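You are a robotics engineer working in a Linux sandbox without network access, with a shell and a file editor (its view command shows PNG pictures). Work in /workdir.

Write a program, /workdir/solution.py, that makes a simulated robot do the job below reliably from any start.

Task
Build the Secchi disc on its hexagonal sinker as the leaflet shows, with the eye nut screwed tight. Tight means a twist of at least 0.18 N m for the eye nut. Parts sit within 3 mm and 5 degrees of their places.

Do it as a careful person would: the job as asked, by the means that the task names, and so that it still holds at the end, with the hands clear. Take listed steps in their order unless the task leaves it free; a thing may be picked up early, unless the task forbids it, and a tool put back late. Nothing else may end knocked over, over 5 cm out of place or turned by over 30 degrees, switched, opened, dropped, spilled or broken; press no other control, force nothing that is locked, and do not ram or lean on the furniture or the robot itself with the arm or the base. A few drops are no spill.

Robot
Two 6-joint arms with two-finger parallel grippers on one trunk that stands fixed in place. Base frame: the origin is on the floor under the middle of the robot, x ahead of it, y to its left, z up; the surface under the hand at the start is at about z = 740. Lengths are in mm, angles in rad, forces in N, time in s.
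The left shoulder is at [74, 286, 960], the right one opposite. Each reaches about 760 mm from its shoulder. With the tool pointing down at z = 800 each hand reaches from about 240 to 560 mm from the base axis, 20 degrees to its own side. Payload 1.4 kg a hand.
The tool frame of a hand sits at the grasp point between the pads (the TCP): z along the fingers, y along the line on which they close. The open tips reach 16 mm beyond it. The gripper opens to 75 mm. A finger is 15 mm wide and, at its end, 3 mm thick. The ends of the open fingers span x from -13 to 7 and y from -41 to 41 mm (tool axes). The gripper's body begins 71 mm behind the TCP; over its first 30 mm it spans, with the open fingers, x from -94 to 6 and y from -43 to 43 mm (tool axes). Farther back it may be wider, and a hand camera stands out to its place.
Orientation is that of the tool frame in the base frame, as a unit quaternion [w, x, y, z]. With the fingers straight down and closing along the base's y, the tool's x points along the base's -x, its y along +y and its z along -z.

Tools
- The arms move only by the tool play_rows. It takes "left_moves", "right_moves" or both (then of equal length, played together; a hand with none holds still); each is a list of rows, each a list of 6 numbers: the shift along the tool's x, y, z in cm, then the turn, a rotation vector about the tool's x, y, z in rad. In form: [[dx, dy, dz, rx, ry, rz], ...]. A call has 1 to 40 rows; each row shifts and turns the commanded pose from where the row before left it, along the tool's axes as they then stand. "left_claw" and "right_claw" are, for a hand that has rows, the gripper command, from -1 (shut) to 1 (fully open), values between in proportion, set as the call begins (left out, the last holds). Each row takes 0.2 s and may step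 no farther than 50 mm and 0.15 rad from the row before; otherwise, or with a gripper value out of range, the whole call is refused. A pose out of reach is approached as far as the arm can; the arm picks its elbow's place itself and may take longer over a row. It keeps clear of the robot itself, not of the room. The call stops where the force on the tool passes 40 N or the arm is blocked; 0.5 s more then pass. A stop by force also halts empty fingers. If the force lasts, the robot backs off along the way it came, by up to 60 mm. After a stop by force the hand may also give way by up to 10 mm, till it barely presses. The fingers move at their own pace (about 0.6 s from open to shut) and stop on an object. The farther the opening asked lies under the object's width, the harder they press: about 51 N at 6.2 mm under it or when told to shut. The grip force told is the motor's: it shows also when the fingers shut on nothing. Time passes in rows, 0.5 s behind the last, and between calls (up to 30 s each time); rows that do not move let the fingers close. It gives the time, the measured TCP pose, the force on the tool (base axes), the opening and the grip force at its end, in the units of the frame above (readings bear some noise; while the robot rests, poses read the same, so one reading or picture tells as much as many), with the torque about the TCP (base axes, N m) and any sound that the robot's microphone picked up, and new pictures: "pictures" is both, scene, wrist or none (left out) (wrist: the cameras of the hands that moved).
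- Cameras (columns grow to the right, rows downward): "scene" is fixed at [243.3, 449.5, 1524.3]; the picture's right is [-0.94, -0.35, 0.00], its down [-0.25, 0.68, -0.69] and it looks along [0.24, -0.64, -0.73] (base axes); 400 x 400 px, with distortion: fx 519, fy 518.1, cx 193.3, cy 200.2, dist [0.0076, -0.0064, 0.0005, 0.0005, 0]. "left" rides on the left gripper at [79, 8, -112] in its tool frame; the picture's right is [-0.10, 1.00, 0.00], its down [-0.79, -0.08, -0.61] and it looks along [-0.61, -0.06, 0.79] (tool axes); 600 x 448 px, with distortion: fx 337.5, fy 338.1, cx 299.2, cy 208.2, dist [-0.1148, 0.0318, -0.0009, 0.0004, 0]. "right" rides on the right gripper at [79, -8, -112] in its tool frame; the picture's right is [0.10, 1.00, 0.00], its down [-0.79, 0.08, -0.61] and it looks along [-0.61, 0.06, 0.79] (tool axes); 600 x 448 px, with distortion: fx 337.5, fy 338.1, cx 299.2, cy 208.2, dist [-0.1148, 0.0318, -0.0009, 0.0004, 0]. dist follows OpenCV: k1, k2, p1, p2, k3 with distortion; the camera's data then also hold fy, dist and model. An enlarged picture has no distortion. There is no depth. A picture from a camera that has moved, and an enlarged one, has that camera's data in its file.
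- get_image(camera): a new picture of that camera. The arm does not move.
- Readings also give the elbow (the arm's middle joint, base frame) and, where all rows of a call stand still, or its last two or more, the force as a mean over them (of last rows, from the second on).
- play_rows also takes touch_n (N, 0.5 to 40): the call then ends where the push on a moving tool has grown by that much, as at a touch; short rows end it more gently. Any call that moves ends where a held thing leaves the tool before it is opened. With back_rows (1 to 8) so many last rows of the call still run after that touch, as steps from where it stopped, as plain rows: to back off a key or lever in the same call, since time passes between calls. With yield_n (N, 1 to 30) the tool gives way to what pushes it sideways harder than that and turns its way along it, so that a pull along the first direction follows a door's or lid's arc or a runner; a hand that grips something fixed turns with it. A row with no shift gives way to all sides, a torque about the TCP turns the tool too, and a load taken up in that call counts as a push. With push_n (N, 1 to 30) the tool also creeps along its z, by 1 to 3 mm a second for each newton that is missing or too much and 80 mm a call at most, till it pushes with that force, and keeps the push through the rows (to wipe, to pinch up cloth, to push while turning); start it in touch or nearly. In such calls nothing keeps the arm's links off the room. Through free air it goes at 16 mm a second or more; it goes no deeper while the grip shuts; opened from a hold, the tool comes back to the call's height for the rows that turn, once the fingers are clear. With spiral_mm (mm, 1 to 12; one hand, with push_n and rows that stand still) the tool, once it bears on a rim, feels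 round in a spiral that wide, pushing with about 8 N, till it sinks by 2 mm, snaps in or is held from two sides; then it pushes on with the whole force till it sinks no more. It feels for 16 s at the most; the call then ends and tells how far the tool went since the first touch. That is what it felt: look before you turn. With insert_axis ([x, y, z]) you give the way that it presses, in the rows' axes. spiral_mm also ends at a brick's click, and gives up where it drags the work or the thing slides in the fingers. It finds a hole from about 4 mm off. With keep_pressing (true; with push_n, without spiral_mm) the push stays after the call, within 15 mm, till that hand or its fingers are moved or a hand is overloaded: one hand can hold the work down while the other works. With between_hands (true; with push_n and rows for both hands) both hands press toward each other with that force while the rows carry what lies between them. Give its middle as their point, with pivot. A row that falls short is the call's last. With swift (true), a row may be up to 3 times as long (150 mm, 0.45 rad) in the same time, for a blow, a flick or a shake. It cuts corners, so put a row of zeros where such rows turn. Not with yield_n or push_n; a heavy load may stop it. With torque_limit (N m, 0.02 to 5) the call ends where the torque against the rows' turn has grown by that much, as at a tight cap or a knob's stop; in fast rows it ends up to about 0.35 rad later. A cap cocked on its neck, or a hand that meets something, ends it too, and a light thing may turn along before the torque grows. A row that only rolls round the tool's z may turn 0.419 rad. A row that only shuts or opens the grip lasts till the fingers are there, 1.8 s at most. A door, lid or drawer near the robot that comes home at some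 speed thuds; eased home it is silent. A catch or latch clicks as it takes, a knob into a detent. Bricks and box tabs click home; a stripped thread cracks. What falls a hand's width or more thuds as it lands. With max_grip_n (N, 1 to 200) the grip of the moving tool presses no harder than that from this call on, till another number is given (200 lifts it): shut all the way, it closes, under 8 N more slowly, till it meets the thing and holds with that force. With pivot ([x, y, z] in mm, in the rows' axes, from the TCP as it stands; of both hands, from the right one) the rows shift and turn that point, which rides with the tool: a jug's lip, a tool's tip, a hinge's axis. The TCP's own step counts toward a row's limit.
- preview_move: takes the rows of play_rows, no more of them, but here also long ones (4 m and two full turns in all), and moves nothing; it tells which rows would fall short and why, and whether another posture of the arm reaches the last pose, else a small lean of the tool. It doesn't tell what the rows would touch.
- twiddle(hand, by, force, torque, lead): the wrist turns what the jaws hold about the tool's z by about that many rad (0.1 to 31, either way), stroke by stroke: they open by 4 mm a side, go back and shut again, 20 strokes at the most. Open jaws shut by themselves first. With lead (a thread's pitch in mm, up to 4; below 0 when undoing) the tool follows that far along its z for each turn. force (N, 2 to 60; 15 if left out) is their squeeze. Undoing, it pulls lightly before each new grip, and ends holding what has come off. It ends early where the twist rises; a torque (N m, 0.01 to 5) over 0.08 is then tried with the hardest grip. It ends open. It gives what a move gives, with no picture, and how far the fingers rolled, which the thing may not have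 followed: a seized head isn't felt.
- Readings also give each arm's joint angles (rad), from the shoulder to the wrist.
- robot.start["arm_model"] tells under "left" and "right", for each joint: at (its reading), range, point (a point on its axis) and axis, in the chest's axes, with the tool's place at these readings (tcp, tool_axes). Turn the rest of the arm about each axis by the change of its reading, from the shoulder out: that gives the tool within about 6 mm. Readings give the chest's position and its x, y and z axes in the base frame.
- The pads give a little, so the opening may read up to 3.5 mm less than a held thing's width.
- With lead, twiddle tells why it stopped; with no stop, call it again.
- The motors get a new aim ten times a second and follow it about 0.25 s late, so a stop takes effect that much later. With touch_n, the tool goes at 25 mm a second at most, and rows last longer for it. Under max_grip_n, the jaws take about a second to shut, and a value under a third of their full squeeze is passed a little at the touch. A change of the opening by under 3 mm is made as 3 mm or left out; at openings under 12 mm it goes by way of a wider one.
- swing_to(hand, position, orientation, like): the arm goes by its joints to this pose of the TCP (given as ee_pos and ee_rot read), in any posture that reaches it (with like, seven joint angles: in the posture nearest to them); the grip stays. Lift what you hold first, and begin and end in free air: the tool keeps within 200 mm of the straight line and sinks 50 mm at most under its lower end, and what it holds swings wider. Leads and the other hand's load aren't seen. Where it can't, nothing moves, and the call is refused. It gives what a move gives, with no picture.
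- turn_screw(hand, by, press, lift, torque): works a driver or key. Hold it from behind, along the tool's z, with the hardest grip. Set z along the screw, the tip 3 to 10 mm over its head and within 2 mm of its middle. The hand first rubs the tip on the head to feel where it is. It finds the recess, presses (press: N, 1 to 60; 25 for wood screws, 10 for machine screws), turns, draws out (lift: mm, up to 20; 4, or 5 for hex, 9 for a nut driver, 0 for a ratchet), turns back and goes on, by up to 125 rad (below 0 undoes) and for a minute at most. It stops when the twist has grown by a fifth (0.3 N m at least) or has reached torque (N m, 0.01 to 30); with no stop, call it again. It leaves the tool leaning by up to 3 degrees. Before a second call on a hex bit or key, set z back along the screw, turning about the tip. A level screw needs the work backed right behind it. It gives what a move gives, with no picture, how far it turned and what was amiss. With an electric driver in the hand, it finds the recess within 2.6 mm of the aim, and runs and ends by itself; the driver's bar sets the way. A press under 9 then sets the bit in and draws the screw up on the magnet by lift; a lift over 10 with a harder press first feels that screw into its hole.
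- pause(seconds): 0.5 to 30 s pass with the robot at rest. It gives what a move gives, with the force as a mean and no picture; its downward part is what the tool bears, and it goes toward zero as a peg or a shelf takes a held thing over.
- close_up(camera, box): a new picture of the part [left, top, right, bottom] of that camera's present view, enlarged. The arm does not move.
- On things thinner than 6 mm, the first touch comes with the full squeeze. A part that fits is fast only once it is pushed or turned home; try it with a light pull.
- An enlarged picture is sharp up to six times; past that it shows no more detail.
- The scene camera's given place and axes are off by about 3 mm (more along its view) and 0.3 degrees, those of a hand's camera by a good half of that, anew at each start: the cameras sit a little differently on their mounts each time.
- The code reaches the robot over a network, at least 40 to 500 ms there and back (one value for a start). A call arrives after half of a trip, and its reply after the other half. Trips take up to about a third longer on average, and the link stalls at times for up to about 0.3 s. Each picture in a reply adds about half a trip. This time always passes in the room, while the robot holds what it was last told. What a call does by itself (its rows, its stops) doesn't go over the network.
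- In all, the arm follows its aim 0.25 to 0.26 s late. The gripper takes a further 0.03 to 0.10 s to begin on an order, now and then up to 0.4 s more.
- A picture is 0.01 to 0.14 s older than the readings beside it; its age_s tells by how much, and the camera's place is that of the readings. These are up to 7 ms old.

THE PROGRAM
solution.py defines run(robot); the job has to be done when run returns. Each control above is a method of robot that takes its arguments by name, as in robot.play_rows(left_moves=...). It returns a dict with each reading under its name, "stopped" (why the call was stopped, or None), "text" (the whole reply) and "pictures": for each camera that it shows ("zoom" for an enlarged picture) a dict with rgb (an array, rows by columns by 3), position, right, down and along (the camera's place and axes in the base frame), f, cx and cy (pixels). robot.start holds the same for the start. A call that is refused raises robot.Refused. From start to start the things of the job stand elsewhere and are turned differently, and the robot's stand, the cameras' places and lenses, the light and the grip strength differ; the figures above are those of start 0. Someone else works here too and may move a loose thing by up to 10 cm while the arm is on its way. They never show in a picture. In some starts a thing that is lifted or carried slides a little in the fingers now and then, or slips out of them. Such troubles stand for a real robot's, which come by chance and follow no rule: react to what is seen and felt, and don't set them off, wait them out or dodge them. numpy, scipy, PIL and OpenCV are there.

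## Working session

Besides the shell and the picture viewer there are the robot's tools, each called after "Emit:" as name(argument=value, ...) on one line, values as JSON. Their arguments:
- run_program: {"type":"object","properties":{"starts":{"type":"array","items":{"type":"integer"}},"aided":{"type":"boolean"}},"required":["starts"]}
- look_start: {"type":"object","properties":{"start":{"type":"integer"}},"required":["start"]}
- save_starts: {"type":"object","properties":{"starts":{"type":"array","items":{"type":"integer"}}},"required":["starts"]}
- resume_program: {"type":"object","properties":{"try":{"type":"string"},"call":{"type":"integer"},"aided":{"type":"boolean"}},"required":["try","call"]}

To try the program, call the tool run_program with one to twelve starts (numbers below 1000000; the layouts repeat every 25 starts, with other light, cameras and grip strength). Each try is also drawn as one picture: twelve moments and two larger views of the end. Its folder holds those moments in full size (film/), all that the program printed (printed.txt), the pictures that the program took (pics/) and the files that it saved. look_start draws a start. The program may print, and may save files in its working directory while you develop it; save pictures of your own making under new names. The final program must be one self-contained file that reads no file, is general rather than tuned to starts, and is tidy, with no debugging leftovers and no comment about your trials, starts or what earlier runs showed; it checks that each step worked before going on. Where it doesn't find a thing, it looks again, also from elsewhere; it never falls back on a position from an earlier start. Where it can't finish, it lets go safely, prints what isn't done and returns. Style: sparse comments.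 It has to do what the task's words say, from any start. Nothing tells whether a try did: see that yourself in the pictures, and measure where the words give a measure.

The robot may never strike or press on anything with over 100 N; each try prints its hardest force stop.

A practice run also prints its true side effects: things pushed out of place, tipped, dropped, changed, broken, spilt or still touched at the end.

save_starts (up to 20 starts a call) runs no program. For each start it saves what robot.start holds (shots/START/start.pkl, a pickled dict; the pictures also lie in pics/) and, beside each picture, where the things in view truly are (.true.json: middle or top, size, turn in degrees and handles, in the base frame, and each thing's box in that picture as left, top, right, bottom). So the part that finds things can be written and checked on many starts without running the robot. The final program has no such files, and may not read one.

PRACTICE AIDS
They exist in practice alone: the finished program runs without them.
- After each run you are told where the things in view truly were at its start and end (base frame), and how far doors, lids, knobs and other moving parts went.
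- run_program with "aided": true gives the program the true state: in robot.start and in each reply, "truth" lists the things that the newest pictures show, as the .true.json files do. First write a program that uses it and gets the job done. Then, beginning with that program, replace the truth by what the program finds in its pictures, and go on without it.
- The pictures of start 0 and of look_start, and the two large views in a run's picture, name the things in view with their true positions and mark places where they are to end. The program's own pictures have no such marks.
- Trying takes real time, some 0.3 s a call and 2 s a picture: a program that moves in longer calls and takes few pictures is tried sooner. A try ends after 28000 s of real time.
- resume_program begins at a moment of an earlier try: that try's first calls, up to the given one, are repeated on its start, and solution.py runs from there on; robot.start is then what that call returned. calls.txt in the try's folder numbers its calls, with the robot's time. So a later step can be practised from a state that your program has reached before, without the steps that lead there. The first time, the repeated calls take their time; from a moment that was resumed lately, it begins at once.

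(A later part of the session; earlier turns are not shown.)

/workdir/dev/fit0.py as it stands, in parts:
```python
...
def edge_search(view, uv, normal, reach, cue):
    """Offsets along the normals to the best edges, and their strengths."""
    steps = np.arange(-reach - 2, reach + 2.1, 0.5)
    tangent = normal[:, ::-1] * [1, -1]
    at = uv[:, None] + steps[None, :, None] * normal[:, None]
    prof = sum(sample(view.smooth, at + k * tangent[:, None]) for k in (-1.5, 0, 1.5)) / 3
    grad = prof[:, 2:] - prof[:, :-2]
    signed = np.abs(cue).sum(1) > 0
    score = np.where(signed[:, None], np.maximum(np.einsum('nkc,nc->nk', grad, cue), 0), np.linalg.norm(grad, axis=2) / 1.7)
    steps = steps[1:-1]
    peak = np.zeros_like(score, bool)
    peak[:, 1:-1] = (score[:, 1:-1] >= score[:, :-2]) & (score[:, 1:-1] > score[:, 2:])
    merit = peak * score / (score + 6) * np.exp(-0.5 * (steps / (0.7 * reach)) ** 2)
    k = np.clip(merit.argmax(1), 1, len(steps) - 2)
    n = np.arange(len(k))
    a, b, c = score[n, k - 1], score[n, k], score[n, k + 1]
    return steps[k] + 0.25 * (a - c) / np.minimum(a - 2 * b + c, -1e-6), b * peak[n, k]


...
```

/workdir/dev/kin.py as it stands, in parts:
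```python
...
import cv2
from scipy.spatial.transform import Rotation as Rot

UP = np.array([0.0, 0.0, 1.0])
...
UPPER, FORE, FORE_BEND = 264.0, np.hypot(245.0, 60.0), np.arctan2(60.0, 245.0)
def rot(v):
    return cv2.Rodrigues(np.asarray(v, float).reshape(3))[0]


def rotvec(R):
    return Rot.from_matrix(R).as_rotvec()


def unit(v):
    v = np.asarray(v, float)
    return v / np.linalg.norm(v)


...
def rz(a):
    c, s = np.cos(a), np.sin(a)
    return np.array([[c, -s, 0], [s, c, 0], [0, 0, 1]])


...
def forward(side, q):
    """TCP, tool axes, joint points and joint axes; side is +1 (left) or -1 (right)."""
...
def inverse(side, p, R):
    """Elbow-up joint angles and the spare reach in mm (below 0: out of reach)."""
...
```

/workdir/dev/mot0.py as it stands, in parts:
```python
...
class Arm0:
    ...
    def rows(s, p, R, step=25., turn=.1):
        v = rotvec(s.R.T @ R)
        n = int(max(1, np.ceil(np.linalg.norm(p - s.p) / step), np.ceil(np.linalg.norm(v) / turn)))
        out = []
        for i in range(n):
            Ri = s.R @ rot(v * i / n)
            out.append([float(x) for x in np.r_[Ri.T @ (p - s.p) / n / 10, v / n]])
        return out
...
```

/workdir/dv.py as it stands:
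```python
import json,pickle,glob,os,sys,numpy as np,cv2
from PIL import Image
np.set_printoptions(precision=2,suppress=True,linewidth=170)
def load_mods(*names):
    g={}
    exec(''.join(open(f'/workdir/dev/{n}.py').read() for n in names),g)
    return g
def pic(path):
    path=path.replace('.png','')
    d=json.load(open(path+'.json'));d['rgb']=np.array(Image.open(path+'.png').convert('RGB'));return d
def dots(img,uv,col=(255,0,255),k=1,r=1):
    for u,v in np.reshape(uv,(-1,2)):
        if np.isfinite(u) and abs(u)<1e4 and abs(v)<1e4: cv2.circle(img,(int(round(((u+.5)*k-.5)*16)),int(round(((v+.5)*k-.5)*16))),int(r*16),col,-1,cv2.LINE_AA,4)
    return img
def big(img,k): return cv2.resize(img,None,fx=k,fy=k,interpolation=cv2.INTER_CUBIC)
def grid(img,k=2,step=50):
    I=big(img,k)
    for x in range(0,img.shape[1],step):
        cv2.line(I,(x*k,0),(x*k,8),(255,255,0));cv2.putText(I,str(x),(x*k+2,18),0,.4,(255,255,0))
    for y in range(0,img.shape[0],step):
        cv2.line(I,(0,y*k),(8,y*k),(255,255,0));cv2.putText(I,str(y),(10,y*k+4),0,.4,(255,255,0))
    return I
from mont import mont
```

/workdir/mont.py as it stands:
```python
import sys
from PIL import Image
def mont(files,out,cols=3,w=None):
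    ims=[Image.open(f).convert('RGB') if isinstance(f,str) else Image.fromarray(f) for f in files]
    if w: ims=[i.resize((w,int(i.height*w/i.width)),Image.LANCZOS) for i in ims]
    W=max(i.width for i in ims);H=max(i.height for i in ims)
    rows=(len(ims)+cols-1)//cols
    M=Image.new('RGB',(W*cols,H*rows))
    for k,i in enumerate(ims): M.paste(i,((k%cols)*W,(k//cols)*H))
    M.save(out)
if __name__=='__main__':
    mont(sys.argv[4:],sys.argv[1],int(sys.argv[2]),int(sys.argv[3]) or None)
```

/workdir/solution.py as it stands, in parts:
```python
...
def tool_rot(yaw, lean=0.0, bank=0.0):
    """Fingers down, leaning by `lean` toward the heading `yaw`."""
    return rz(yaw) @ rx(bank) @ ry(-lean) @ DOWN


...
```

View /workdir/m.png

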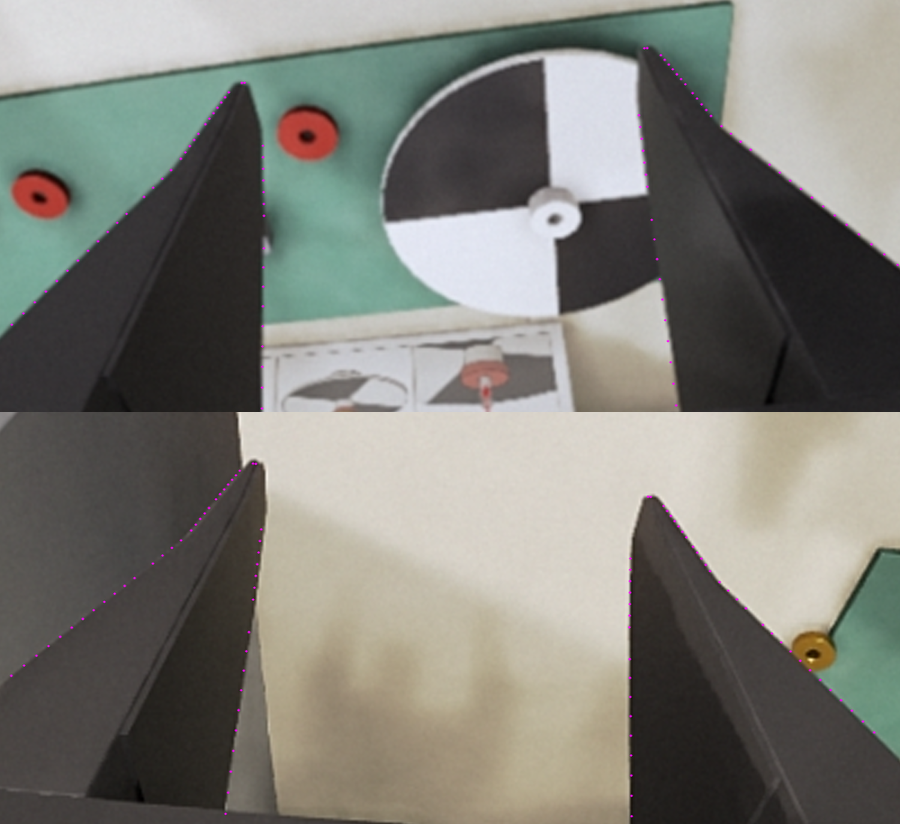

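```bash
cd /workdir
cat > dev/cam.py <<'E'


class View:
    """A picture with its camera; the columns of R are the camera's right, down and along."""

    def __init__(self, pic):
        self.rgb = np.ascontiguousarray(pic['rgb'])
        self.h, self.w = self.rgb.shape[:2]
        self.t = np.array(pic['position'], float)
        u, _, vt = np.linalg.svd(np.array([pic['right'], pic['down'], pic['along']], float).T)
        self.R = u @ vt
        self.f = np.array([pic['f'], pic.get('fy', pic['f'])], float)
        self.c = np.array([pic['cx'], pic['cy']], float)
        self.dist = np.array(pic.get('dist', np.zeros(5)), float)
        self.smooth = cv2.GaussianBlur(self.rgb.astype(np.float32), (0, 0), 0.8)
        self.hidden = np.zeros((self.h, self.w), np.uint8)

    def pixels(self, C):
        """Pixels of points given in the camera's axes."""
        z = np.maximum(C[..., 2], 1.0)
        x, y = C[..., 0] / z, C[..., 1] / z
        k1, k2, p1, p2, _ = self.dist
        r2 = np.minimum(x * x + y * y, 2.0)
        g = 1 + k1 * r2 + k2 * r2 * r2
        xd = x * g + 2 * p1 * x * y + p2 * (r2 + 2 * x * x)
        yd = y * g + p1 * (r2 + 2 * y * y) + 2 * p2 * x * y
        return np.stack([xd, yd], -1) * self.f + self.c

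    def project(self, X):
        return self.pixels((np.asarray(X, float) - self.t) @ self.R)

    def rays(self, uv):
        uv = np.asarray(uv, float)
        ones = np.ones_like(uv[..., :1])
        xy = (uv - self.c) / self.f
        for _ in range(8 if self.dist.any() else 0):
            xy = xy + (uv - self.pixels(np.concatenate([xy, ones], -1))) / self.f
        return np.concatenate([xy, ones], -1) @ self.R.T

    def on_level(self, uv, z):
        d = self.rays(uv)
        return self.t + d * ((z - self.t[2]) / np.minimum(d[..., 2:], -1e-6))

    def sees(self, X, margin=3):
        """Which points lie in the picture, clear of what is marked as hidden."""
        C = (np.asarray(X, float) - self.t) @ self.R
        u, v = np.moveaxis(np.rint(np.clip(self.pixels(C), -1e4, 1e4)).astype(int), -1, 0)
        ok = (C[..., 2] > 20) & (u >= margin) & (u < self.w - margin) & (v >= margin) & (v < self.h - margin)
        return ok & (self.hidden[np.clip(v, 0, self.h - 1), np.clip(u, 0, self.w - 1)] == 0)

    def hide(self, X, grow=0):
        """Marks the convex hull of these points as hidden."""
        X = np.asarray(X, float)
        X = X[(X - self.t) @ self.R[:, 2] > 10]
        if len(X) > 2:
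            hull = cv2.convexHull(np.rint(np.clip(self.project(X), -2e4, 2e4)).astype(np.int32))
            cv2.fillConvexPoly(self.hidden, hull, 1)
            if grow:
                cv2.polylines(self.hidden, [hull], True, 1, 2 * grow)

    def scale(self, X):
        """Pixels to a millimetre at this point."""
        return self.f[0] / max((X - self.t) @ self.R[:, 2], 20.0)


def sample(image, uv):
    """Bilinear values of an image at an (n, m, 2) array of pixels."""
    uv = uv.astype(np.float32)
    return cv2.remap(image, uv[..., 0], uv[..., 1], cv2.INTER_LINEAR, borderMode=cv2.BORDER_REPLICATE)
E
cat > dev/fit.py <<'E'


# An edge model is an array of rows: point, tangent, inward direction, colour that grows inward.
PLAIN = np.zeros(3)
GREEN = np.array([-0.9, 0.8, 0.1])
RED = np.array([0.8, -0.6, -0.2])
YELLOW = np.array([0.55, 0.25, -0.8])
DARK = np.array([-0.33, -0.33, -0.33])


def edge_rows(P, T, inward=PLAIN, cue=PLAIN):
    return np.concatenate([np.broadcast_to(a, P.shape) for a in (P, T, inward, cue)], 1)


def line(a, b, n, inward=PLAIN, cue=PLAIN):
    a, b = np.asarray(a, float), np.asarray(b, float)
    return edge_rows(a + np.linspace(0.08, 0.92, n)[:, None] * (b - a), unit(b - a), inward, cue)


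def compass(n):
    a = (np.arange(n) + 0.5) * 2 * np.pi / n
    return np.stack([np.cos(a), np.sin(a), 0 * a], 1)


def circle(r, z, n):
    e = compass(n)
    return edge_rows(r * e + z * UP, np.cross(UP, e))


def cylinder(eye, r, z0, z1, n, cue=PLAIN, creases=True):
    """The outline of an upright cylinder, and the near half of the rim that faces the eye."""
    e = compass(n)
    near = e @ eye > r
    out = []
    for z, facing, inward in ((z1, eye[2] > z1, -UP), (z0, eye[2] < z0, UP)):
        P, T = r * e + z * UP, np.cross(UP, e)
        out.append(edge_rows(P, T, -e if facing else inward, cue)[near != facing])
        if facing and creases:
            out.append(edge_rows(P, T)[near])
    d = np.hypot(eye[0], eye[1])
    for s in (-1, 1) if d > r else ():
        side = rz(s * np.arccos(r / d)) @ [eye[0] / d, eye[1] / d, 0]
        out.append(line(r * side + z0 * UP, r * side + z1 * UP, max(2, min(n, int(n * (z1 - z0) / r / 6))), -side, cue))
    return np.concatenate(out)


def prism(eye, r, z0, z1, foot):
    """The edges of a hexagonal prism with two corners on the x axis."""
    V = [rz(i * np.pi / 3) @ [r, 0, 0] for i in range(7)]
    facing = [(V[i] + V[i + 1]) @ (eye - V[i]) > 0 for i in range(6)]
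    out = []
    for i in range(6):
        if facing[i] or not foot:
            out.append(line(V[i] + z1 * UP, V[i + 1] + z1 * UP, 10))
        if facing[i] or facing[i - 1]:
            out.append(line(V[i] + z0 * UP, V[i] + z1 * UP, 5))
        if facing[i] and foot:
            out.append(line(V[i] + z0 * UP, V[i + 1] + z0 * UP, 10, UP, -GREEN))
    return np.concatenate(out)


def moved(E, R, t):
    return np.concatenate([E[:, :3] @ R.T + t, E[:, 3:6] @ R.T, E[:, 6:9] @ R.T, E[:, 9:]], 1)


def edge_profiles(view, E, steps):
    """Pixels, normals and edge strengths along the normals, for edges given in the base frame."""
    uv = view.project(E[:, :3])
    along = view.project(E[:, :3] + 0.1 * E[:, 3:6]) - uv
    along /= np.maximum(np.linalg.norm(along, axis=1), 1e-9)[:, None]
    normal = along[:, ::-1] * [1, -1]
    inward = view.project(E[:, :3] + 0.1 * E[:, 6:9]) - uv
    normal[(normal * inward).sum(1) < 0] *= -1
    at = uv[:, None] + np.r_[steps[0] - 1, steps[0] - 0.5, steps, steps[-1] + 0.5, steps[-1] + 1][:, None] * normal[:, None]
    colour = sum(sample(view.smooth, at + k * along[:, None]) for k in (-1.5, 0, 1.5)) / 3
    change, mean = (colour[:, 4:] - colour[:, :-4]) / 2, (colour[:, 4:] + colour[:, :-4]) / 2
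    plain = np.linalg.norm(change, axis=2) / 1.7
    tinted = np.einsum('nkc,nc->nk', change * 120 / (mean + 20), E[:, 9:])
    return uv, normal, np.where(E[:, 9:].any(1)[:, None], np.clip(tinted, 0, 2 * plain), plain)


def find_edges(view, E, reach):
    """The best edge pixel within reach of each model point, its normal and a weight."""
    steps = np.arange(-reach - 1, reach + 1.1, 0.5)
    uv, normal, s = edge_profiles(view, E, steps)
    peak = np.zeros(s.shape, bool)
    peak[:, 1:-1] = (s[:, 1:-1] >= s[:, :-2]) & (s[:, 1:-1] > s[:, 2:])
    merit = peak * s / (s + 8) * np.exp(-0.5 * (steps / (0.8 * reach)) ** 2)
    n, k = np.arange(len(s)), np.clip(merit.argmax(1), 1, len(steps) - 2)
    a, b, c = s[n, k - 1], s[n, k], s[n, k + 1]
    offset = steps[k] + np.clip(0.25 * (a - c) / np.minimum(a - 2 * b + c, -1e-6), -0.5, 0.5)
    return uv + offset[:, None] * normal, normal, np.clip((b * peak[n, k] - 1.5) / 4, 0, 1)


class Fit:
    """Fits a rigid shape to the edges in some views.

    x is the turn about the origin and the shift from the first guess (R, t), with prior covariance `cov`;
    `reaches` are the search distances in mm. `support` is the share of the model that lies on edges.
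    """

    def __init__(self, views, shape, R, t, cov, reaches, start=None):
        cov = np.diag(np.square(cov)) if np.ndim(cov) == 1 else cov
        prior = np.linalg.inv(cov)
        self.x = np.zeros(6) if start is None else np.array(start, float)
        self.cov, self.support, self.count = cov, 0.0, 0
        for reach in reaches:
            self.R, self.t = rot(self.x[:3]) @ R, t + self.x[3:]
            found = [self.match(v, shape, reach) for v in views]
            found = [f for f in found if f is not None]
            if not found:
                self.support, self.count = 0.0, 0
                break
            r, J, weight, spread, fine = (np.concatenate(k) for k in zip(*found))
            dx = np.zeros(6)
            for c in (2.5, 1.8, 1.3, 1, 1):
                w = weight / (1 + ((r + J @ dx) / (c * spread)) ** 2) ** 2 / (1.5 * spread) ** 2
                H = J.T @ (J * w[:, None]) + prior
                dx = -np.linalg.solve(H, J.T @ (w * r) + prior @ self.x)
            self.x = self.x + dx
            self.cov, self.count = np.linalg.inv(H), len(r)
            self.support = float(np.mean(weight * (np.abs(r + J @ dx) < fine)))
        self.R, self.t = rot(self.x[:3]) @ R, t + self.x[3:]

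    def match(self, view, shape, reach):
        E = moved(shape((view.t - self.t) @ self.R), self.R, self.t)
        E = E[view.sees(E[:, :3])]
        if len(E) < 4:
            return None
        P = E[:, :3]
        scale = view.f[0] / np.median((P - view.t) @ view.R[:, 2])
        pixels = float(np.clip(np.rint(reach * scale), 2, 45))
        seen, normal, weight = find_edges(view, E, pixels)
        uv = view.project(P)
        grad = np.stack([((view.project(P + 0.01 * e) - uv) * normal).sum(1) / 0.01 for e in np.eye(3)], 1)
        J = np.concatenate([np.cross(P - self.t, grad), grad], 1)
        ones = np.ones(len(P))
        return ((uv - seen) * normal).sum(1), J, weight, max(0.6, pixels / 4) * ones, max(0.9, 0.35 * scale) * ones
E
cat > dev/shapes.py <<'E'


TABLE_Z, BOARD_Z = 740.0, 748.0
BOARD_HALF = np.array([105.0, 265.0])
BOARD_AT = np.array([0.0, 50.0, 0.0])  # places on the board count from the socket's foot
STAND_AT = np.array([0.0, 210.0, 16.0])
SOCKET_R, SOCKET_H, HEX_R, HEX_H, STUD_R, STUD_H = 39.3, 14.0, 28.9, 30.0, 3.9, 87.0
DISC_R, DISC_H, HUB_R, HUB_H = 100.0, 5.0, 14.0, 20.0
FINGER_BACK = ((22.5, -47.0), (11.1, -20.0), (7.2, -10.0), (5.6, 0.0), (3.1, 13.7))
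FINGER_SLANT = ((-5.9, 14.0), (-17.9, 0.0), (-46.1, -42.0))


def finger_edges(gap):
    out = []
    for s in (-1, 1):
        back = [(6, s * (gap / 2 + y), z) for y, z in FINGER_BACK]
        slant = [(x, s * gap / 2, z) for x, z in FINGER_SLANT]
        out += [line(a, b, n, [0, -s, 0], DARK) for a, b, n in zip(back, back[1:], (12, 4, 5, 7))]
        out += [line(a, b, n, [0, s, 0], DARK) for a, b, n in zip(slant, slant[1:], (7, 12))]
        out.append(line((6, s * (gap / 2 + 1.8), 15.2), (6, s * (gap / 2 + 0.6), 15.2), 2, -UP, DARK))
    return np.concatenate(out)


def hand_hulls(gap):
    """Convex pieces that cover what a hand's camera sees of the hand, in tool axes."""
    hulls = [[(x, y, z) for x in (-94, 8) for y in (-64, 64) for z in (-60, -100)]]
    for s in (-1, 1):
        for part in (((6, 0, 16), (6, 3, 16), (-6, 0, 16), (-26, 0, -10), (6, 7.5, -10), (6, 0, -10)),
                     ((-26, 0, -10), (6, 7.5, -10), (6, 0, -10), (-70, 0, -70), (6, 26, -52), (6, 26, -70), (6, 0, -70))):
            hulls.append([(x, s * (gap / 2 + y), z) for x, y, z in part])
    return [np.array(h, float) for h in hulls]


def board_edges(eye):
    V = [BOARD_AT + np.r_[BOARD_HALF * k, 0] for k in ((1, 1), (-1, 1), (-1, -1), (1, -1), (1, 1))]
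    out = []
    for a, b in zip(V, V[1:]):
        inward = np.cross(UP, unit(b - a))
        shift = 0.4 * inward + (-7.3 if inward @ (eye - a) < 0 else -0.6) * UP
        out.append(line(a + shift, b + shift, int(np.linalg.norm(b - a) / 6), inward, GREEN))
    return np.concatenate(out)


def stud_edges(eye, z0):
    side = unit(np.cross(UP, eye)) * STUD_R
    return np.concatenate([line(s * side + z0 * UP, s * side + (STUD_H - 2) * UP, 16) for s in (-1, 1)])


def sinker_edges(eye):
    return np.concatenate([prism(eye, SOCKET_R, 0, SOCKET_H, True), prism(eye, HEX_R, SOCKET_H, HEX_H - 0.3, False)])


def disc_edges(eye, n=90):
    out = [cylinder(eye, DISC_R, 0, DISC_H, n, creases=False), cylinder(eye, HUB_R, DISC_H, HUB_H, 24)]
    if eye[2] > DISC_H + 15:
        out += [line(rz(a) @ [22, 0, DISC_H], rz(a) @ [DISC_R, 0, DISC_H], 10) for a in np.arange(4) * np.pi / 2]
    return np.concatenate(out)


def not_behind_disc(E, eye, centre):
    P = E[:, :3]
    k = (centre[2] - P[:, 2]) / np.where(np.abs(eye[2] - P[:, 2]) < 1e-6, 1e-6, eye[2] - P[:, 2])
    through = P + k[:, None] * (eye - P) - centre
    return E[(k <= 0) | (k >= 1) | (np.hypot(through[:, 0], through[:, 1]) > DISC_R + 3)]


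def greenness(rgb):
    f = cv2.GaussianBlur(rgb.astype(np.float32), (0, 0), 1.2)
    return (f[..., 1] - f[..., 0]) / (f[..., 1] + 15)
E
cat > dev/arm.py <<'E'


# What the motors don't tell: joint offsets, tilt and shift of the arm's foot, give under weight,
# play in the first joint, link lengths, and the hand's seat on the wrist.
ERROR_SIZE = np.r_[0.025, 0.025, 0.025, 0.04, 0.05, 0.03, 0.012, 0.012, 10, 10, 5, 0.002, 0.004, 0.012, 0.012,
                   0.0007, 1.5, 1.5, 0.004, 0.004, 0.004, 1.5, 1.5, 1.5]
PLAY = 0.0017
VIEW_NOISE = np.array([0.002, 0.002, 0.002, 0.5, 0.5, 0.5])
STILL = [0.0] * 6


def true_pose(side, q, play, error):
    p, R, points, axes = forward(side, q)
    centres = ((points[1] + points[2]) / 2, (points[2] + points[3]) / 2, points[4], p - 30 * R[:, 0] - 95 * R[:, 2])
    moments = np.array([1.2, 1.0, 0.85, 0.65])[:, None] * centres
    q = q + error[:6]
    q[0] -= play * (PLAY + error[15])
    for j in range(1, 5):
        arm = moments[j - 1:].sum(0) - (3.7, 2.5, 1.5, 0.65)[j - 1] * points[j]
        q[j] += error[10 + j] * 0.00981 * (axes[j, 1] * arm[0] - axes[j, 0] * arm[1])
    p, R, points, _ = forward(side, q)
    p = p + error[16] * (points[2] - points[1]) / UPPER + error[17] * (points[3] - points[2]) / FORE + R @ error[21:24]
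    tilt = rot([error[6], error[7], 0])
    return points[0] + tilt @ (p - points[0]) + error[8:11], tilt @ R @ rot(error[18:21])


class Arm:
    """One arm. Its poses are true ones: what the motors read, corrected by what its camera has seen."""

    def __init__(self, robot, name):
        self.robot, self.name, self.side = robot, name, 1 if name == 'left' else -1
        self.error, self.cov = np.zeros(len(ERROR_SIZE)), np.diag(ERROR_SIZE ** 2)
        self.q, self.play, self.mount, self.views = None, 0.0, np.zeros(3), 0
        self.note(robot.start)
        self.aim = self.read

    def note(self, reply):
        w, x, y, z = reply[self.name + '_ee_rot']
        self.read = np.array(reply[self.name + '_ee_pos'], float), Rot.from_quat([x, y, z, w]).as_matrix()
        q = inverse(self.side, *self.read)[0]
        joints = np.delete(reply[self.name + '_joint angles'], 2)
        if np.abs(q - joints).max() > 0.02:
            q = joints
        self.play = 0.0 if self.q is None else self.play_at(q)
        self.q, self.reply = q, reply
        self.gap = float(reply[self.name + '_finger_gap'])
        self.force = np.array(reply[self.name + '_force'], float)
        self.p, self.R = true_pose(self.side, self.q, self.play, self.error)

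    def play_at(self, q):
        return float(np.clip(self.play + (q[0] - self.q[0]) / PLAY, -1, 1))

    def reading_for(self, p, R):
        """The pose that the motors read when the hand truly stands at (p, R)."""
        rp, rR = p, R
        for _ in range(4):
            q = inverse(self.side, rp, rR)[0]
            fp, fR = forward(self.side, q)[:2]
            tp, tR = true_pose(self.side, q, self.play_at(q), self.error)
            rp, rR = p + fp - tp, R @ tR.T @ fR
        return rp, rR

    def send(self, aims, step=25.0, turn=0.1, gap=None, rest=0, **options):
        """Plays straight lines through these motor poses; returns why it was stopped, if it was."""
        rows, (p0, R0) = [], self.aim
        for p, R in aims:
            v = rotvec(R0.T @ R)
            n = int(max(1, np.ceil(np.linalg.norm(p - p0) / step), np.ceil(np.linalg.norm(v) / turn)))
            rows += [np.r_[(p - p0) @ R0 @ rot(v * i / n) / (10 * n), v / n].tolist() for i in range(n)]
            p0, R0 = p, R
        rows += [STILL] * rest
        if gap is not None:
            options[self.name + '_claw'] = float(np.clip(gap / 37.5 - 1, -1, 1))
        for i in range(0, len(rows), 40):
            self.note(self.robot.play_rows(**{self.name + '_moves': rows[i:i + 40]}, **options))
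            if self.reply['stopped']:
                self.aim = self.read
                return self.reply['stopped']
        self.aim = p0, R0
        return None

    def go(self, p, R=None, **options):
        return self.send([self.reading_for(p, self.R if R is None else R)], **options)

    def nudge(self, p, R, gain=1.0, **options):
        """Moves by what the hand lacks of (p, R), so that sag and friction are made up for."""
        rp, rR = self.reading_for(p, R)
        shift, turn = gain * (rp - self.read[0]), gain * rotvec(rR @ self.read[1].T)
        return self.send([(self.aim[0] + shift, rot(turn) @ self.aim[1])], **options)

    def settle(self, p, R, across=0.7, height=1.5, tries=12, point=(0, 0, 0)):
        """Nudges until a point of the tool is this close to its place."""
        for _ in range(tries):
            miss = p + R @ point - self.p - self.R @ point
            if np.hypot(miss[0], miss[1]) < across and abs(miss[2]) < height:
                return True
            if self.nudge(p, R, 0.75, step=8):
                return False
        return False

    def grip(self, gap, force=200):
        return self.send([], gap=gap, rest=2, max_grip_n=force)

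    def adopt(self, pic):
        """Gives a picture of this hand's camera the hand's true pose, and masks the hand in it."""
        view = View(pic)
        p, R = self.read
        view.R, view.t = self.R @ R.T @ view.R, self.p + self.R @ ((view.t - p) @ R + self.mount)
        for hull in hand_hulls(self.gap):
            view.hide(hull @ self.R.T + self.p, 2)
        return view

    def look(self):
        self.picture = self.robot.get_image(camera=self.name)['pictures'][self.name]
        self.lens = self.picture
        return self.adopt(self.picture)

    def zoom(self, X, radius):
        """An enlarged picture of the ball round X, or None if that is out of sight."""
        wide = self.adopt(self.lens)
        wide.t = self.p + self.R @ self.eye
        wide.R = self.R @ self.eye_axes
        return self.adopt(enlarge(self.robot, self.name, wide, X, radius))

    def find_mount(self, pic):
        """Measures where the camera sits by the fingers that it sees."""
        self.mount = np.zeros(3)
        view = self.adopt(pic)
        view.R, view.t = self.R.T @ view.R, (view.t - self.p) @ self.R
        view.hidden[:] = 0
        fit = Fit([view], lambda eye: finger_edges(self.gap), np.eye(3), np.zeros(3), [1e-5] * 3 + [1.5] * 3, (4, 3, 2, 1, 1))
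        if fit.support > 0.45:
            self.mount = -fit.t
        self.lens, self.eye, self.eye_axes = pic, view.t + self.mount, view.R
        return fit.support

    def doubt(self, origin):
        """How the world seems to turn about `origin` and shift for each error, and the covariance of that."""
        A = np.zeros((6, len(ERROR_SIZE)))
        for i, h in enumerate(0.02 * ERROR_SIZE):
            p, R = true_pose(self.side, self.q, self.play, self.error + h * np.eye(len(ERROR_SIZE))[i])
            back = self.R @ R.T
            A[:, i] = np.r_[rotvec(back), back @ (origin - p) + self.p - origin] / h
        S = A @ self.cov @ A.T
        return A, S + np.diag(VIEW_NOISE ** 2 + 0.002 * np.diag(S))

    def learn(self, A, S, fit):
        K = self.cov @ A.T @ np.linalg.inv(S)
        self.error = self.error + K @ fit.x
        self.cov = self.cov - K @ (S - fit.cov) @ K.T
        self.p, self.R = true_pose(self.side, self.q, self.play, self.error)
        self.views += 1


def enlarge(robot, camera, wide, X, radius):
    u, v = wide.project(X)
    half = np.clip(radius * wide.scale(X) / wide.h, 1 / 12, 1 / 2) * np.array([wide.w, wide.h])
    centre = np.clip([u, v], half, [wide.w, wide.h] - half)
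    box = [int(round(k)) for k in np.r_[centre - half, centre + half]]
    return robot.close_up(camera=camera, box=box)['pictures']['zoom']
E
cat > dev/world0.py <<'E'


class World:
    def __init__(self, origin, R):
        self.origin, self.R = origin, R
        self.disc = STAND_AT.copy()
        self.top = HEX_H

    def landmarks(self, eye):
        E = np.concatenate([board_edges(eye), sinker_edges(eye), stud_edges(eye, self.top)])
        if self.disc is None:
            return E
        return np.concatenate([not_behind_disc(E, eye, self.disc + 2 * UP), moved(disc_edges(eye - self.disc), np.eye(3), self.disc)])

    def rough_turn(self, view):
        """The turn of a camera that lays the board on the green in its picture."""
        v, u = np.mgrid[3:view.h:7, 3:view.w:7].reshape(2, -1)
        vote = np.where(greenness(view.rgb)[v, u] > 0.17, 1, -1) * (view.hidden[v, u] == 0)
        rays = view.rays(np.stack([u, v], 1)[vote != 0]) @ self.R
        vote, eye = vote[vote != 0], (view.t - self.origin) @ self.R

        def cost(turn, soft):
            D = rays @ rot(turn).T
            slope = D[:, :2] / np.minimum(D[:, 2:], -1e-3)

            def level(z, centre):
                return eye[:2] + slope * (z - eye[2]) - centre[:2]
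            depth = (BOARD_HALF - np.abs(level(-2, BOARD_AT))).min(1)
            depth = np.minimum(depth, np.hypot(*level(9, PLAIN).T) - 38)
            depth = np.minimum(depth, np.hypot(*level(self.disc[2] + 4, self.disc).T) - DISC_R)
            return -np.mean(vote * np.tanh(depth / soft))
        turn = np.zeros(3)
        for soft in (15, 4):
            simplex = turn + np.r_[np.zeros((1, 3)), np.eye(3) * soft * 0.003]
            turn = minimize(cost, turn, args=(soft,), method='Nelder-Mead',
                            options=dict(initial_simplex=simplex, xatol=1e-3, fatol=1e-4)).x
        return self.R @ turn

    def calibrate(self, arm, pic):
        view = arm.adopt(pic)
        A, S = arm.doubt(self.origin)
        start, reaches = None, (4, 3, 2, 1.5, 1)
        if np.sqrt(np.diag(S))[3:].max() > 4:
            turn = -self.rough_turn(view)
            start, reaches = np.r_[turn, rot(turn) @ (self.origin - view.t) + view.t - self.origin], (12, 9, 7, 5, 4, 3, 2, 1.5, 1)
        fit = Fit([view], self.landmarks, self.R, self.origin, S, reaches, start)
        print('cal', arm.name, np.degrees(fit.x[:3]), fit.x[3:], np.sqrt(np.diag(S))[3:], round(fit.support, 2), fit.count)
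        if fit.support > 0.35 and fit.count > 40:
            arm.learn(A, S, fit)
        return fit
E
sed -i 's/^from scipy.spatial.transform import Rotation as Rot/from scipy.optimize import minimize\nfrom scipy.spatial.transform import Rotation as Rot/' dev/kin.py
cat > t.py <<'E'
from dv import *
import time
globals().update(load_mods('kin','cam','fit','shapes','arm','world0'))
class Rb: pass
for s in [7]:
    log=pickle.load(open(f'runs/007_start{s}/log.pkl','rb'))
    rb=Rb();rb.start=pickle.load(open(f'shots/{s}/start.pkl','rb'))
    W=World(np.array([492+6,-20-3,748.]),np.eye(3))
    arms={h:Arm(rb,h) for h in ['left','right']}
    for h,a in arms.items(): print(a.find_mount(rb.start['pictures'][h]),a.mount)
    t=time.time()
    for i,(h,p,R,r) in enumerate(log):
        a=arms[h];a.note(r)
        if a.views<16: W.calibrate(a,r['pictures'][h])
    print(time.time()-t)
E
python3 t.py
```

```text
0.851131494239885 [ 0.48  0.99 -0.57]
0.7857142857142857 [ 1.55 -1.82 -0.06]
cal right [ 4.49 -0.47  0.06] [-6.28 16.02  9.95] [24.14 22.   21.15] 0.81 249
cal right [ 0.31  0.68 -0.01] [-0.17  0.97  0.8 ] [3.63 3.82 3.11] 0.79 427
cal right [ 0.06  0.   -0.27] [ 0.79 -0.89  0.26] [1.43 0.98 1.29] 0.75 341
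cal right [-0.18 -0.15  0.12] [ 0.84 -0.48  0.11] [1.14 0.92 0.91] 0.75 256
cal right [ 0.02 -0.03 -0.19] [-0.4  -0.62 -0.95] [1.05 0.9  0.99] 0.8 262
cal right [ 0.   -0.07 -0.26] [ 1.05 -1.19 -0.32] [0.67 0.65 0.69] 0.85 269
cal right [-0.04 -0.14 -0.01] [-0.75  1.84 -0.05] [0.61 0.6  0.62] 0.84 275
cal right [ 0.01 -0.01 -0.3 ] [ 0.05 -1.27 -0.5 ] [0.61 0.67 0.58] 0.84 266
cal right [-0.02 -0.1  -0.17] [ 0.72 -0.07  0.52] [0.59 0.6  0.57] 0.84 275
cal right [ 0.04 -0.01  0.16] [0.2  0.74 0.17] [0.77 0.75 0.67] 0.8 419
cal right [ 0.06  0.04 -0.07] [ 0.39 -0.01  0.43] [0.73 0.73 0.62] 0.82 428
cal right [-0.06  0.07 -0.08] [-0.33 -0.89  0.17] [0.68 0.7  0.58] 0.75 271
cal right [-0.04 -0.06  0.04] [ 1.11 -0.55 -0.17] [0.66 0.63 0.54] 0.78 248
cal right [-0.04  0.01 -0.06] [-0.2  -0.12 -0.67] [0.78 0.65 0.69] 0.79 254
cal right [ 0.01 -0.04 -0.17] [ 1.22 -0.8  -0.26] [0.64 0.6  0.62] 0.78 249
cal right [-0.02  0.03  0.06] [-1.38  1.62 -0.1 ] [0.6  0.6  0.59] 0.75 251
cal left [-0.32 -1.14 -0.13] [-2.8  -6.69  7.23] [23.08 24.05 23.04] 0.85 422
cal left [ 0.21 -0.54 -0.23] [-0.73  2.51 -2.  ] [2.4  2.77 2.75] 0.8 351
cal left [-0.13 -0.31 -0.17] [ 0.02  0.26 -0.15] [1.14 1.13 0.77] 0.82 347
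cal left [-0.07  0.05 -0.14] [-1.76 -1.5  -1.25] [1.79 1.06 1.9 ] 0.83 307
cal left [-0.12 -0.01  0.08] [ 1.48 -1.08  1.71] [1.18 1.19 0.93] 0.79 437
cal left [-0.17  0.14  0.19] [0.84 1.72 0.14] [0.68 0.68 0.66] 0.77 414
cal left [ 0.08  0.04 -0.13] [-1.09 -2.29  0.22] [0.67 0.71 0.6 ] 0.79 441
cal left [0.03 0.05 0.07] [ 0.02  0.26 -0.2 ] [0.59 0.59 0.58] 0.79 442
cal left [0.04 0.02 0.04] [-0.09 -0.34  0.52] [0.57 0.57 0.56] 0.77 438
cal left [ 0.13 -0.01  0.06] [ 0.52  1.29 -0.15] [0.66 0.64 0.58] 0.82 311
cal left [0.29 0.01 0.01] [-0.47  1.54 -0.56] [0.73 0.95 0.77] 0.8 372
cal left [0.05 0.05 0.06] [ 0.01  0.37 -0.69] [0.62 0.63 0.56] 0.83 337
cal left [0.02 0.06 0.1 ] [ 0.42 -0.15  0.5 ] [0.59 0.64 0.62] 0.82 350
cal left [0.13 0.04 0.04] [-0.54  0.47 -0.14] [0.68 0.61 0.63] 0.85 361
cal left [0.09 0.01 0.09] [0.52 0.81 0.  ] [0.61 0.58 0.58] 0.83 359
cal left [ 0.19 -0.03 -0.16] [-1.79 -0.97 -0.09] [0.58 0.56 0.57] 0.82 359
1.2352964878082275
```

```bash
cd /workdir; cat >> dev/shapes.py <<'E'


# The eye nut stands on its boss at the origin; its eye lies in the x-z plane.
BOSS_R, BOSS_H, EYE_Z, EYE_R, WIRE_R = 11.5, 13.0, 31.0, 15.0, 4.0


def nut_depth(P):
    wire = np.hypot(np.hypot(P[..., 0], P[..., 2] - EYE_Z) - EYE_R, P[..., 1]) - WIRE_R
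    boss = np.maximum(np.hypot(P[..., 0], P[..., 1]) - BOSS_R, np.abs(P[..., 2] - BOSS_H / 2 - 0.7) - BOSS_H / 2 - 0.7)
    return np.minimum(wire, boss)


def nut_edges(eye, n=40):
    e = compass(n)[:, [0, 2, 1]]
    C, T = EYE_R * e + EYE_Z * UP, np.cross([0, 1, 0], e)
    out = np.cross(T, eye - C)
    out /= np.linalg.norm(out, axis=1)[:, None]
    E = np.concatenate([edge_rows(C + WIRE_R * out, T, -out), edge_rows(C - WIRE_R * out, T, out),
                        cylinder(eye, BOSS_R, 0, BOSS_H, n)])
    toward = eye - E[:, :3]
    toward /= np.linalg.norm(toward, axis=1)[:, None]
    return E[nut_depth(E[:, None, :3] + np.arange(0, 42, 2.0)[:, None] * toward[:, None]).min(1) > -0.75]
E
cat > t.py <<'E'
from dv import *
g=load_mods('kin','cam','fit','shapes');globals().update(g)
from scipy.optimize import least_squares
v=View(pic('runs/005_start7/pics/060_zoom'));k=600/520
c=v.on_level(np.array([72,112])*k,744);b=v.on_level(np.array([100,262])*k,757)
c=v.t+unit(c-v.t)*v.f[0]*38/(160*k);b=v.t+unit(b-v.t)*v.f[0]*23/(110*k)
z=unit(c-b);x=unit(np.cross(UP,z));R=np.stack([x,np.cross(z,x),z],1);t=c-31*z
for it in range(6):
    f=Fit([v],nut_edges,R,t,[.3]*3+[8]*3,(5,4,3,2,1,.7,.5) if it==0 else (1,.7,.5));R,t=f.R,f.t
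    keys=['BOSS_R','BOSS_H','EYE_Z','WIRE_R'];best=[]
    for key in keys:
        x0=g[key];sc=[]
        for d in np.arange(-1.5,1.51,.25):
            g[key]=x0+d
            if key=='WIRE_R': g['EYE_R']=19-g[key]
            ff=Fit([v],nut_edges,R,t,[.3]*3+[8]*3,(1,.7,.5));E=moved(nut_edges((v.t-ff.t)@ff.R),ff.R,ff.t)
            s,n,w=find_edges(v,E,4);sc.append((np.mean(w*np.exp(-((s-v.project(E[:,:3]))**2).sum(1)/2)),x0+d))
        g[key]=max(sc)[1];g['EYE_R']=19-g['WIRE_R']
    print(f.support,[g[k] for k in keys],max(sc)[0])
E=moved(nut_edges((v.t-t)@R),R,t)
Image.fromarray(dots(big(v.rgb,2),v.project(E[:,:3]),k=2)[:720,:500]).save('m.png')
E
python3 t.py
```

```text
0.41173993464973235 [np.float64(12.25), np.float64(13.25), np.float64(30.0), np.float64(5.5)] 0.3482865044009494
0.4312747846950184 [np.float64(12.75), np.float64(13.75), np.float64(30.0), np.float64(5.5)] 0.3639705781532828
0.46150351363584535 [np.float64(12.5), np.float64(13.75), np.float64(30.0), np.float64(5.5)] 0.35908882765024674
0.44141654902641925 [np.float64(11.75), np.float64(14.75), np.float64(30.0), np.float64(5.0)] 0.3624687507922822
0.47495047734418044 [np.float64(12.0), np.float64(14.75), np.float64(30.0), np.float64(5.0)] 0.37515019282425943
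0.47771253243640616 [np.float64(11.75), np.float64(13.25), np.float64(30.0), np.float64(6.5)] 0.38599334290478504
```

View /workdir/m.png

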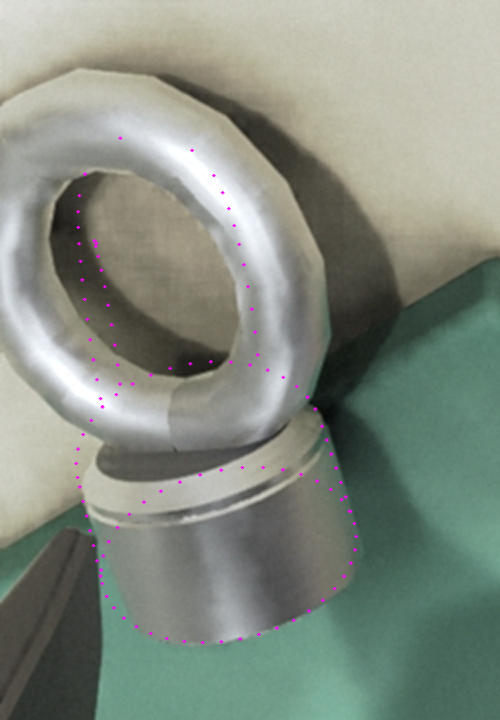

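```bash
cd /workdir; python3 - <<'E'
s=open('dev/arm.py').read()
s=s.replace("""# play in the first joint, link lengths, and the hand's seat on the wrist.
""","""# play in the first joint, link lengths, the hand's seat on the wrist, and last four that pass as the arm moves.
""")
s=s.replace("0.004, 0.004, 0.004, 1.5, 1.5, 1.5]\n","0.004, 0.004, 0.004, 1.5, 1.5, 1.5, 0.0015, 0.6, 0.6, 0.5]\n")
s=s.replace("VIEW_NOISE = np.array([0.002, 0.002, 0.002, 0.5, 0.5, 0.5])","VIEW_NOISE = np.array([0.002, 0.002, 0.002, 0.2, 0.2, 0.2])")
s=s.replace("q[0] -= play * (PLAY + error[15])","q[0] += error[24] - play * (PLAY + error[15])")
s=s.replace("+ error[8:11], tilt","+ error[8:11] + error[25:], tilt")
s=s.replace("""        self.play = 0.0 if self.q is None else self.play_at(q)
""","""        if self.q is not None:
            keep = np.ones(len(ERROR_SIZE))
            keep[24], keep[25:] = np.exp(-abs(q[0] - self.q[0]) / 0.01), np.exp(-np.linalg.norm(q - self.q) / 0.8)
            self.error = self.error * keep
            self.cov = self.cov * np.outer(keep, keep) + np.diag((1 - keep ** 2) * ERROR_SIZE ** 2)
            self.play = self.play_at(q)
""")
s=s.replace("""    def nudge(""","""    def swing(self, stops, **options):
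        \"\"\"Goes through these joint angles, each joint at an even pace.\"\"\"
        aims, q0 = [], inverse(self.side, *self.aim)[0]
        for q in stops:
            n = int(np.ceil(np.abs(q - q0).max() / 0.06)) + 1
            aims += [forward(self.side, q0 + (q - q0) * (i + 1) / n)[:2] for i in range(n)]
            q0 = q
        return self.send(aims, step=45, turn=0.14, **options)

    def joints_for(self, p, R):
        return inverse(self.side, *self.reading_for(p, R))[0]

    def nudge(""")
s=s.replace("""        self.picture = self.robot.get_image(camera=self.name)['pictures'][self.name]
        self.lens = self.picture
        return self.adopt(self.picture)
""","""        return self.robot.get_image(camera=self.name)['pictures'][self.name]
""")
s=s.replace("""        \"\"\"An enlarged picture of the ball round X, or None if that is out of sight.\"\"\"
        wide = self.adopt(self.lens)
        wide.t = self.p + self.R @ self.eye
        wide.R = self.R @ self.eye_axes
        return self.adopt(enlarge(self.robot, self.name, wide, X, radius))
""","""        \"\"\"An enlarged picture of the ball round X.\"\"\"
        return enlarge(self.robot, self.name, self.lens, (X - self.p) @ self.R, radius)
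""")
s=s.replace("""        self.lens, self.eye, self.eye_axes = pic, view.t + self.mount, view.R
""","""        view.t = view.t + self.mount
        self.lens = view
""")
open('dev/arm.py','w').write(s)
E
cat > dev/dbg.py <<'E'
import pickle
np.set_printoptions(precision=2,suppress=True,linewidth=170)
def keep(name,obj): pickle.dump(obj,open(name+'.pkl','wb'))
def truth(robot,name,r=None):
    r=r or robot.start
    T=r['truth']
    if isinstance(T,dict): T=T.get('things',sum([v['things'] if isinstance(v,dict) else v for v in T.values()],[]))
    return [t for t in T if name in t['name']]
def setup(robot,S,hands=('right',)):
    arms={h:Arm(robot,h) for h in ('left','right')}
    W=World(np.array(S,float),np.eye(3))
    for h,a in arms.items():
        a.find_mount(robot.start['pictures'][h])
        a.swing([a.joints_for(np.array([250,a.side*430,980.]),tool_rot(0))])
    for h in hands:
        a=arms[h];az=np.arctan2(S[1]-300*a.side,S[0]-60)
        for dy,lean,d in ((0,.2,300),(-.7,.5,240),(.5,.6,200)):
            R=tool_rot(az+dy*a.side,lean);p=W.origin+[0,0,40]-R@unit([-.68,0,.73])*d-R@[79,0,-112];p[2]=max(p[2],865)
            a.swing([a.joints_for(p,R)],rest=1);W.calibrate(a,a.look())
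    return arms,W
E
cat > dev/e5.py <<'E'
def run(robot):
    arms,W=setup(robot,[492,-20,748]);a=arms['right'];N=np.array([502,-149,757.]);V=[]
    for yaw,lean in ((-.8,.1),(0.2,.3),(1.2,.1),(.7,.6),(-.3,.65)):
        R=tool_rot(yaw,lean);p=N+[0,0,35]-R[:,2]*15+R[:,0]*(-15);q,sp=inverse(-1,p,R);print(sp)
        a.go(a.p+[0,0,30]);a.swing([a.joints_for(p+[0,0,30],R)]);a.go(p,R,rest=1);W.calibrate(a,a.look())
        pc=a.zoom(N,32);v=a.adopt(pc);V.append((pc,v.R,v.t,v.hidden))
    keep('nutviews',V)
E
cat > build.sh <<'E'
#!/bin/bash
cd /workdir/dev; cat $(for m in "$@"; do echo $m.py; done) > ../solution.py; cd ..; python3 -m py_compile solution.py
E
chmod +x build.sh; ./build.sh kin cam fit shapes arm world0 dbg e5
```

```text
(no output)
```

Emit:
run_program(starts=[24], aided=true)

```text
start 24: the program ran to its end; ended at 64 s after 33 calls; force stops 0; side effects: none; picture: runs/009_start24/film.png
truly, at the start (base frame, mm): rubber cushion middle [430.0, -91.0, 752.0], turned -152.0 degrees; rubber cushion middle [481.0, -258.0, 744.0], turned 60.0 degrees; quartered disc middle [492.0, 190.0, 774.0], turned -90.0 degrees; brass collar middle [436.0, -149.0, 752.0], turned -121.0 degrees; eye nut middle [502.0, -149.0, 757.0], turned 135.0 degrees; hexagonal sinker middle [492.0, -20.0, 791.0], turned -90.0 degrees; green work board middle [492.0, 30.0, 757.0], turned -90.0 degrees; secchi disc leaflet middle [692.0, -25.0, 883.0], turned -90.0 degrees
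truly, at the end (base frame, mm): rubber cushion middle [430.0, -91.0, 752.0], turned -152.0 degrees; rubber cushion middle [481.0, -258.0, 744.0], turned 60.0 degrees; quartered disc middle [492.0, 190.0, 774.0], turned -90.0 degrees; brass collar middle [436.0, -149.0, 752.0], turned -121.0 degrees; eye nut middle [502.0, -149.0, 757.0], turned 135.0 degrees; hexagonal sinker middle [492.0, -20.0, 791.0], turned -90.0 degrees; green work board middle [492.0, 30.0, 757.0], turned -90.0 degrees; secchi disc leaflet middle [692.0, -25.0, 883.0], turned -90.0 degrees
cal right [-0.09  1.71 -0.39] [-0.27 -0.92 -3.29] [23.68 23.27 21.75] 0.84 415
cal right [ 0.31 -0.31  0.02] [-0.55  1.32 -1.83] [2.36 2.76 2.38] 0.84 443
cal right [ 0.6  -0.53 -0.08] [0.53 0.57 3.29] [2.18 2.65 1.79] 0.8 367
44.97645736935385
cal right [-0.43 -0.45  0.  ] [ 1.57 -1.    0.73] [2.95 2.81 2.62] 0.92 60
78.03273927769999
cal right [-0.25  0.07  0.12] [-0.7  -0.44 -0.58] [1.19 1.19 1.08] 0.84 252
38.18441664109832
cal right [-0.16 -0.03  0.02] [-0.72 -0.02 -0.86] [1.17 1.33 1.06] 0.88 177
149.64400910795626
cal right [ 0.03  0.06 -0.09] [ 0.49 -0.83  0.01] [1.17 1.1  0.95] 0.76 353
147.0735019372167
cal right [-0.22 -0.09  0.07] [ 0.65 -0.26 -0.29] [0.99 1.15 0.69] 0.91 115
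```

```bash
cd /workdir; cat > t.py <<'E'
from dv import *
g=load_mods('kin','cam','fit','shapes');globals().update(g)
V=[]
for pc,R,t,hid in pickle.load(open('runs/009_start24/nutviews.pkl','rb')):
    v=View(pc);v.R,v.t,v.hidden=R,t,hid;V.append(v)
best=None
for s in (1,-1):
    x=np.array([np.cos(np.radians(135)),np.sin(np.radians(135)),0]);z=s*np.cross(UP,x)*np.sin(np.radians(104))+UP*np.cos(np.radians(104))
    R=np.stack([x,np.cross(z,x),z],1);t=np.array([502,-149,757.])-25*z
    f=Fit(V,nut_edges,R,t,[.05]*3+[2]*3,(3,2,1.5,1,.7,.5));print(s,f.support,f.x)
    if best is None or f.support>best.support: best=f
R,t=best.R,best.t
ims=[]
for v in V:
    E=moved(nut_edges((v.t-t)@R),R,t);ims.append(dots(v.rgb.copy(),v.project(E[:,:3]))[:,75:525])
mont(ims,'m.png',3)
E
python3 t.py
```

```text
1 0.16577053318784665 [-0.04 -0.12 -0.01 -0.68  0.04  0.61]
-1 0.537165191686451 [-0.    0.03 -0.06 -0.01  0.09  0.75]
```

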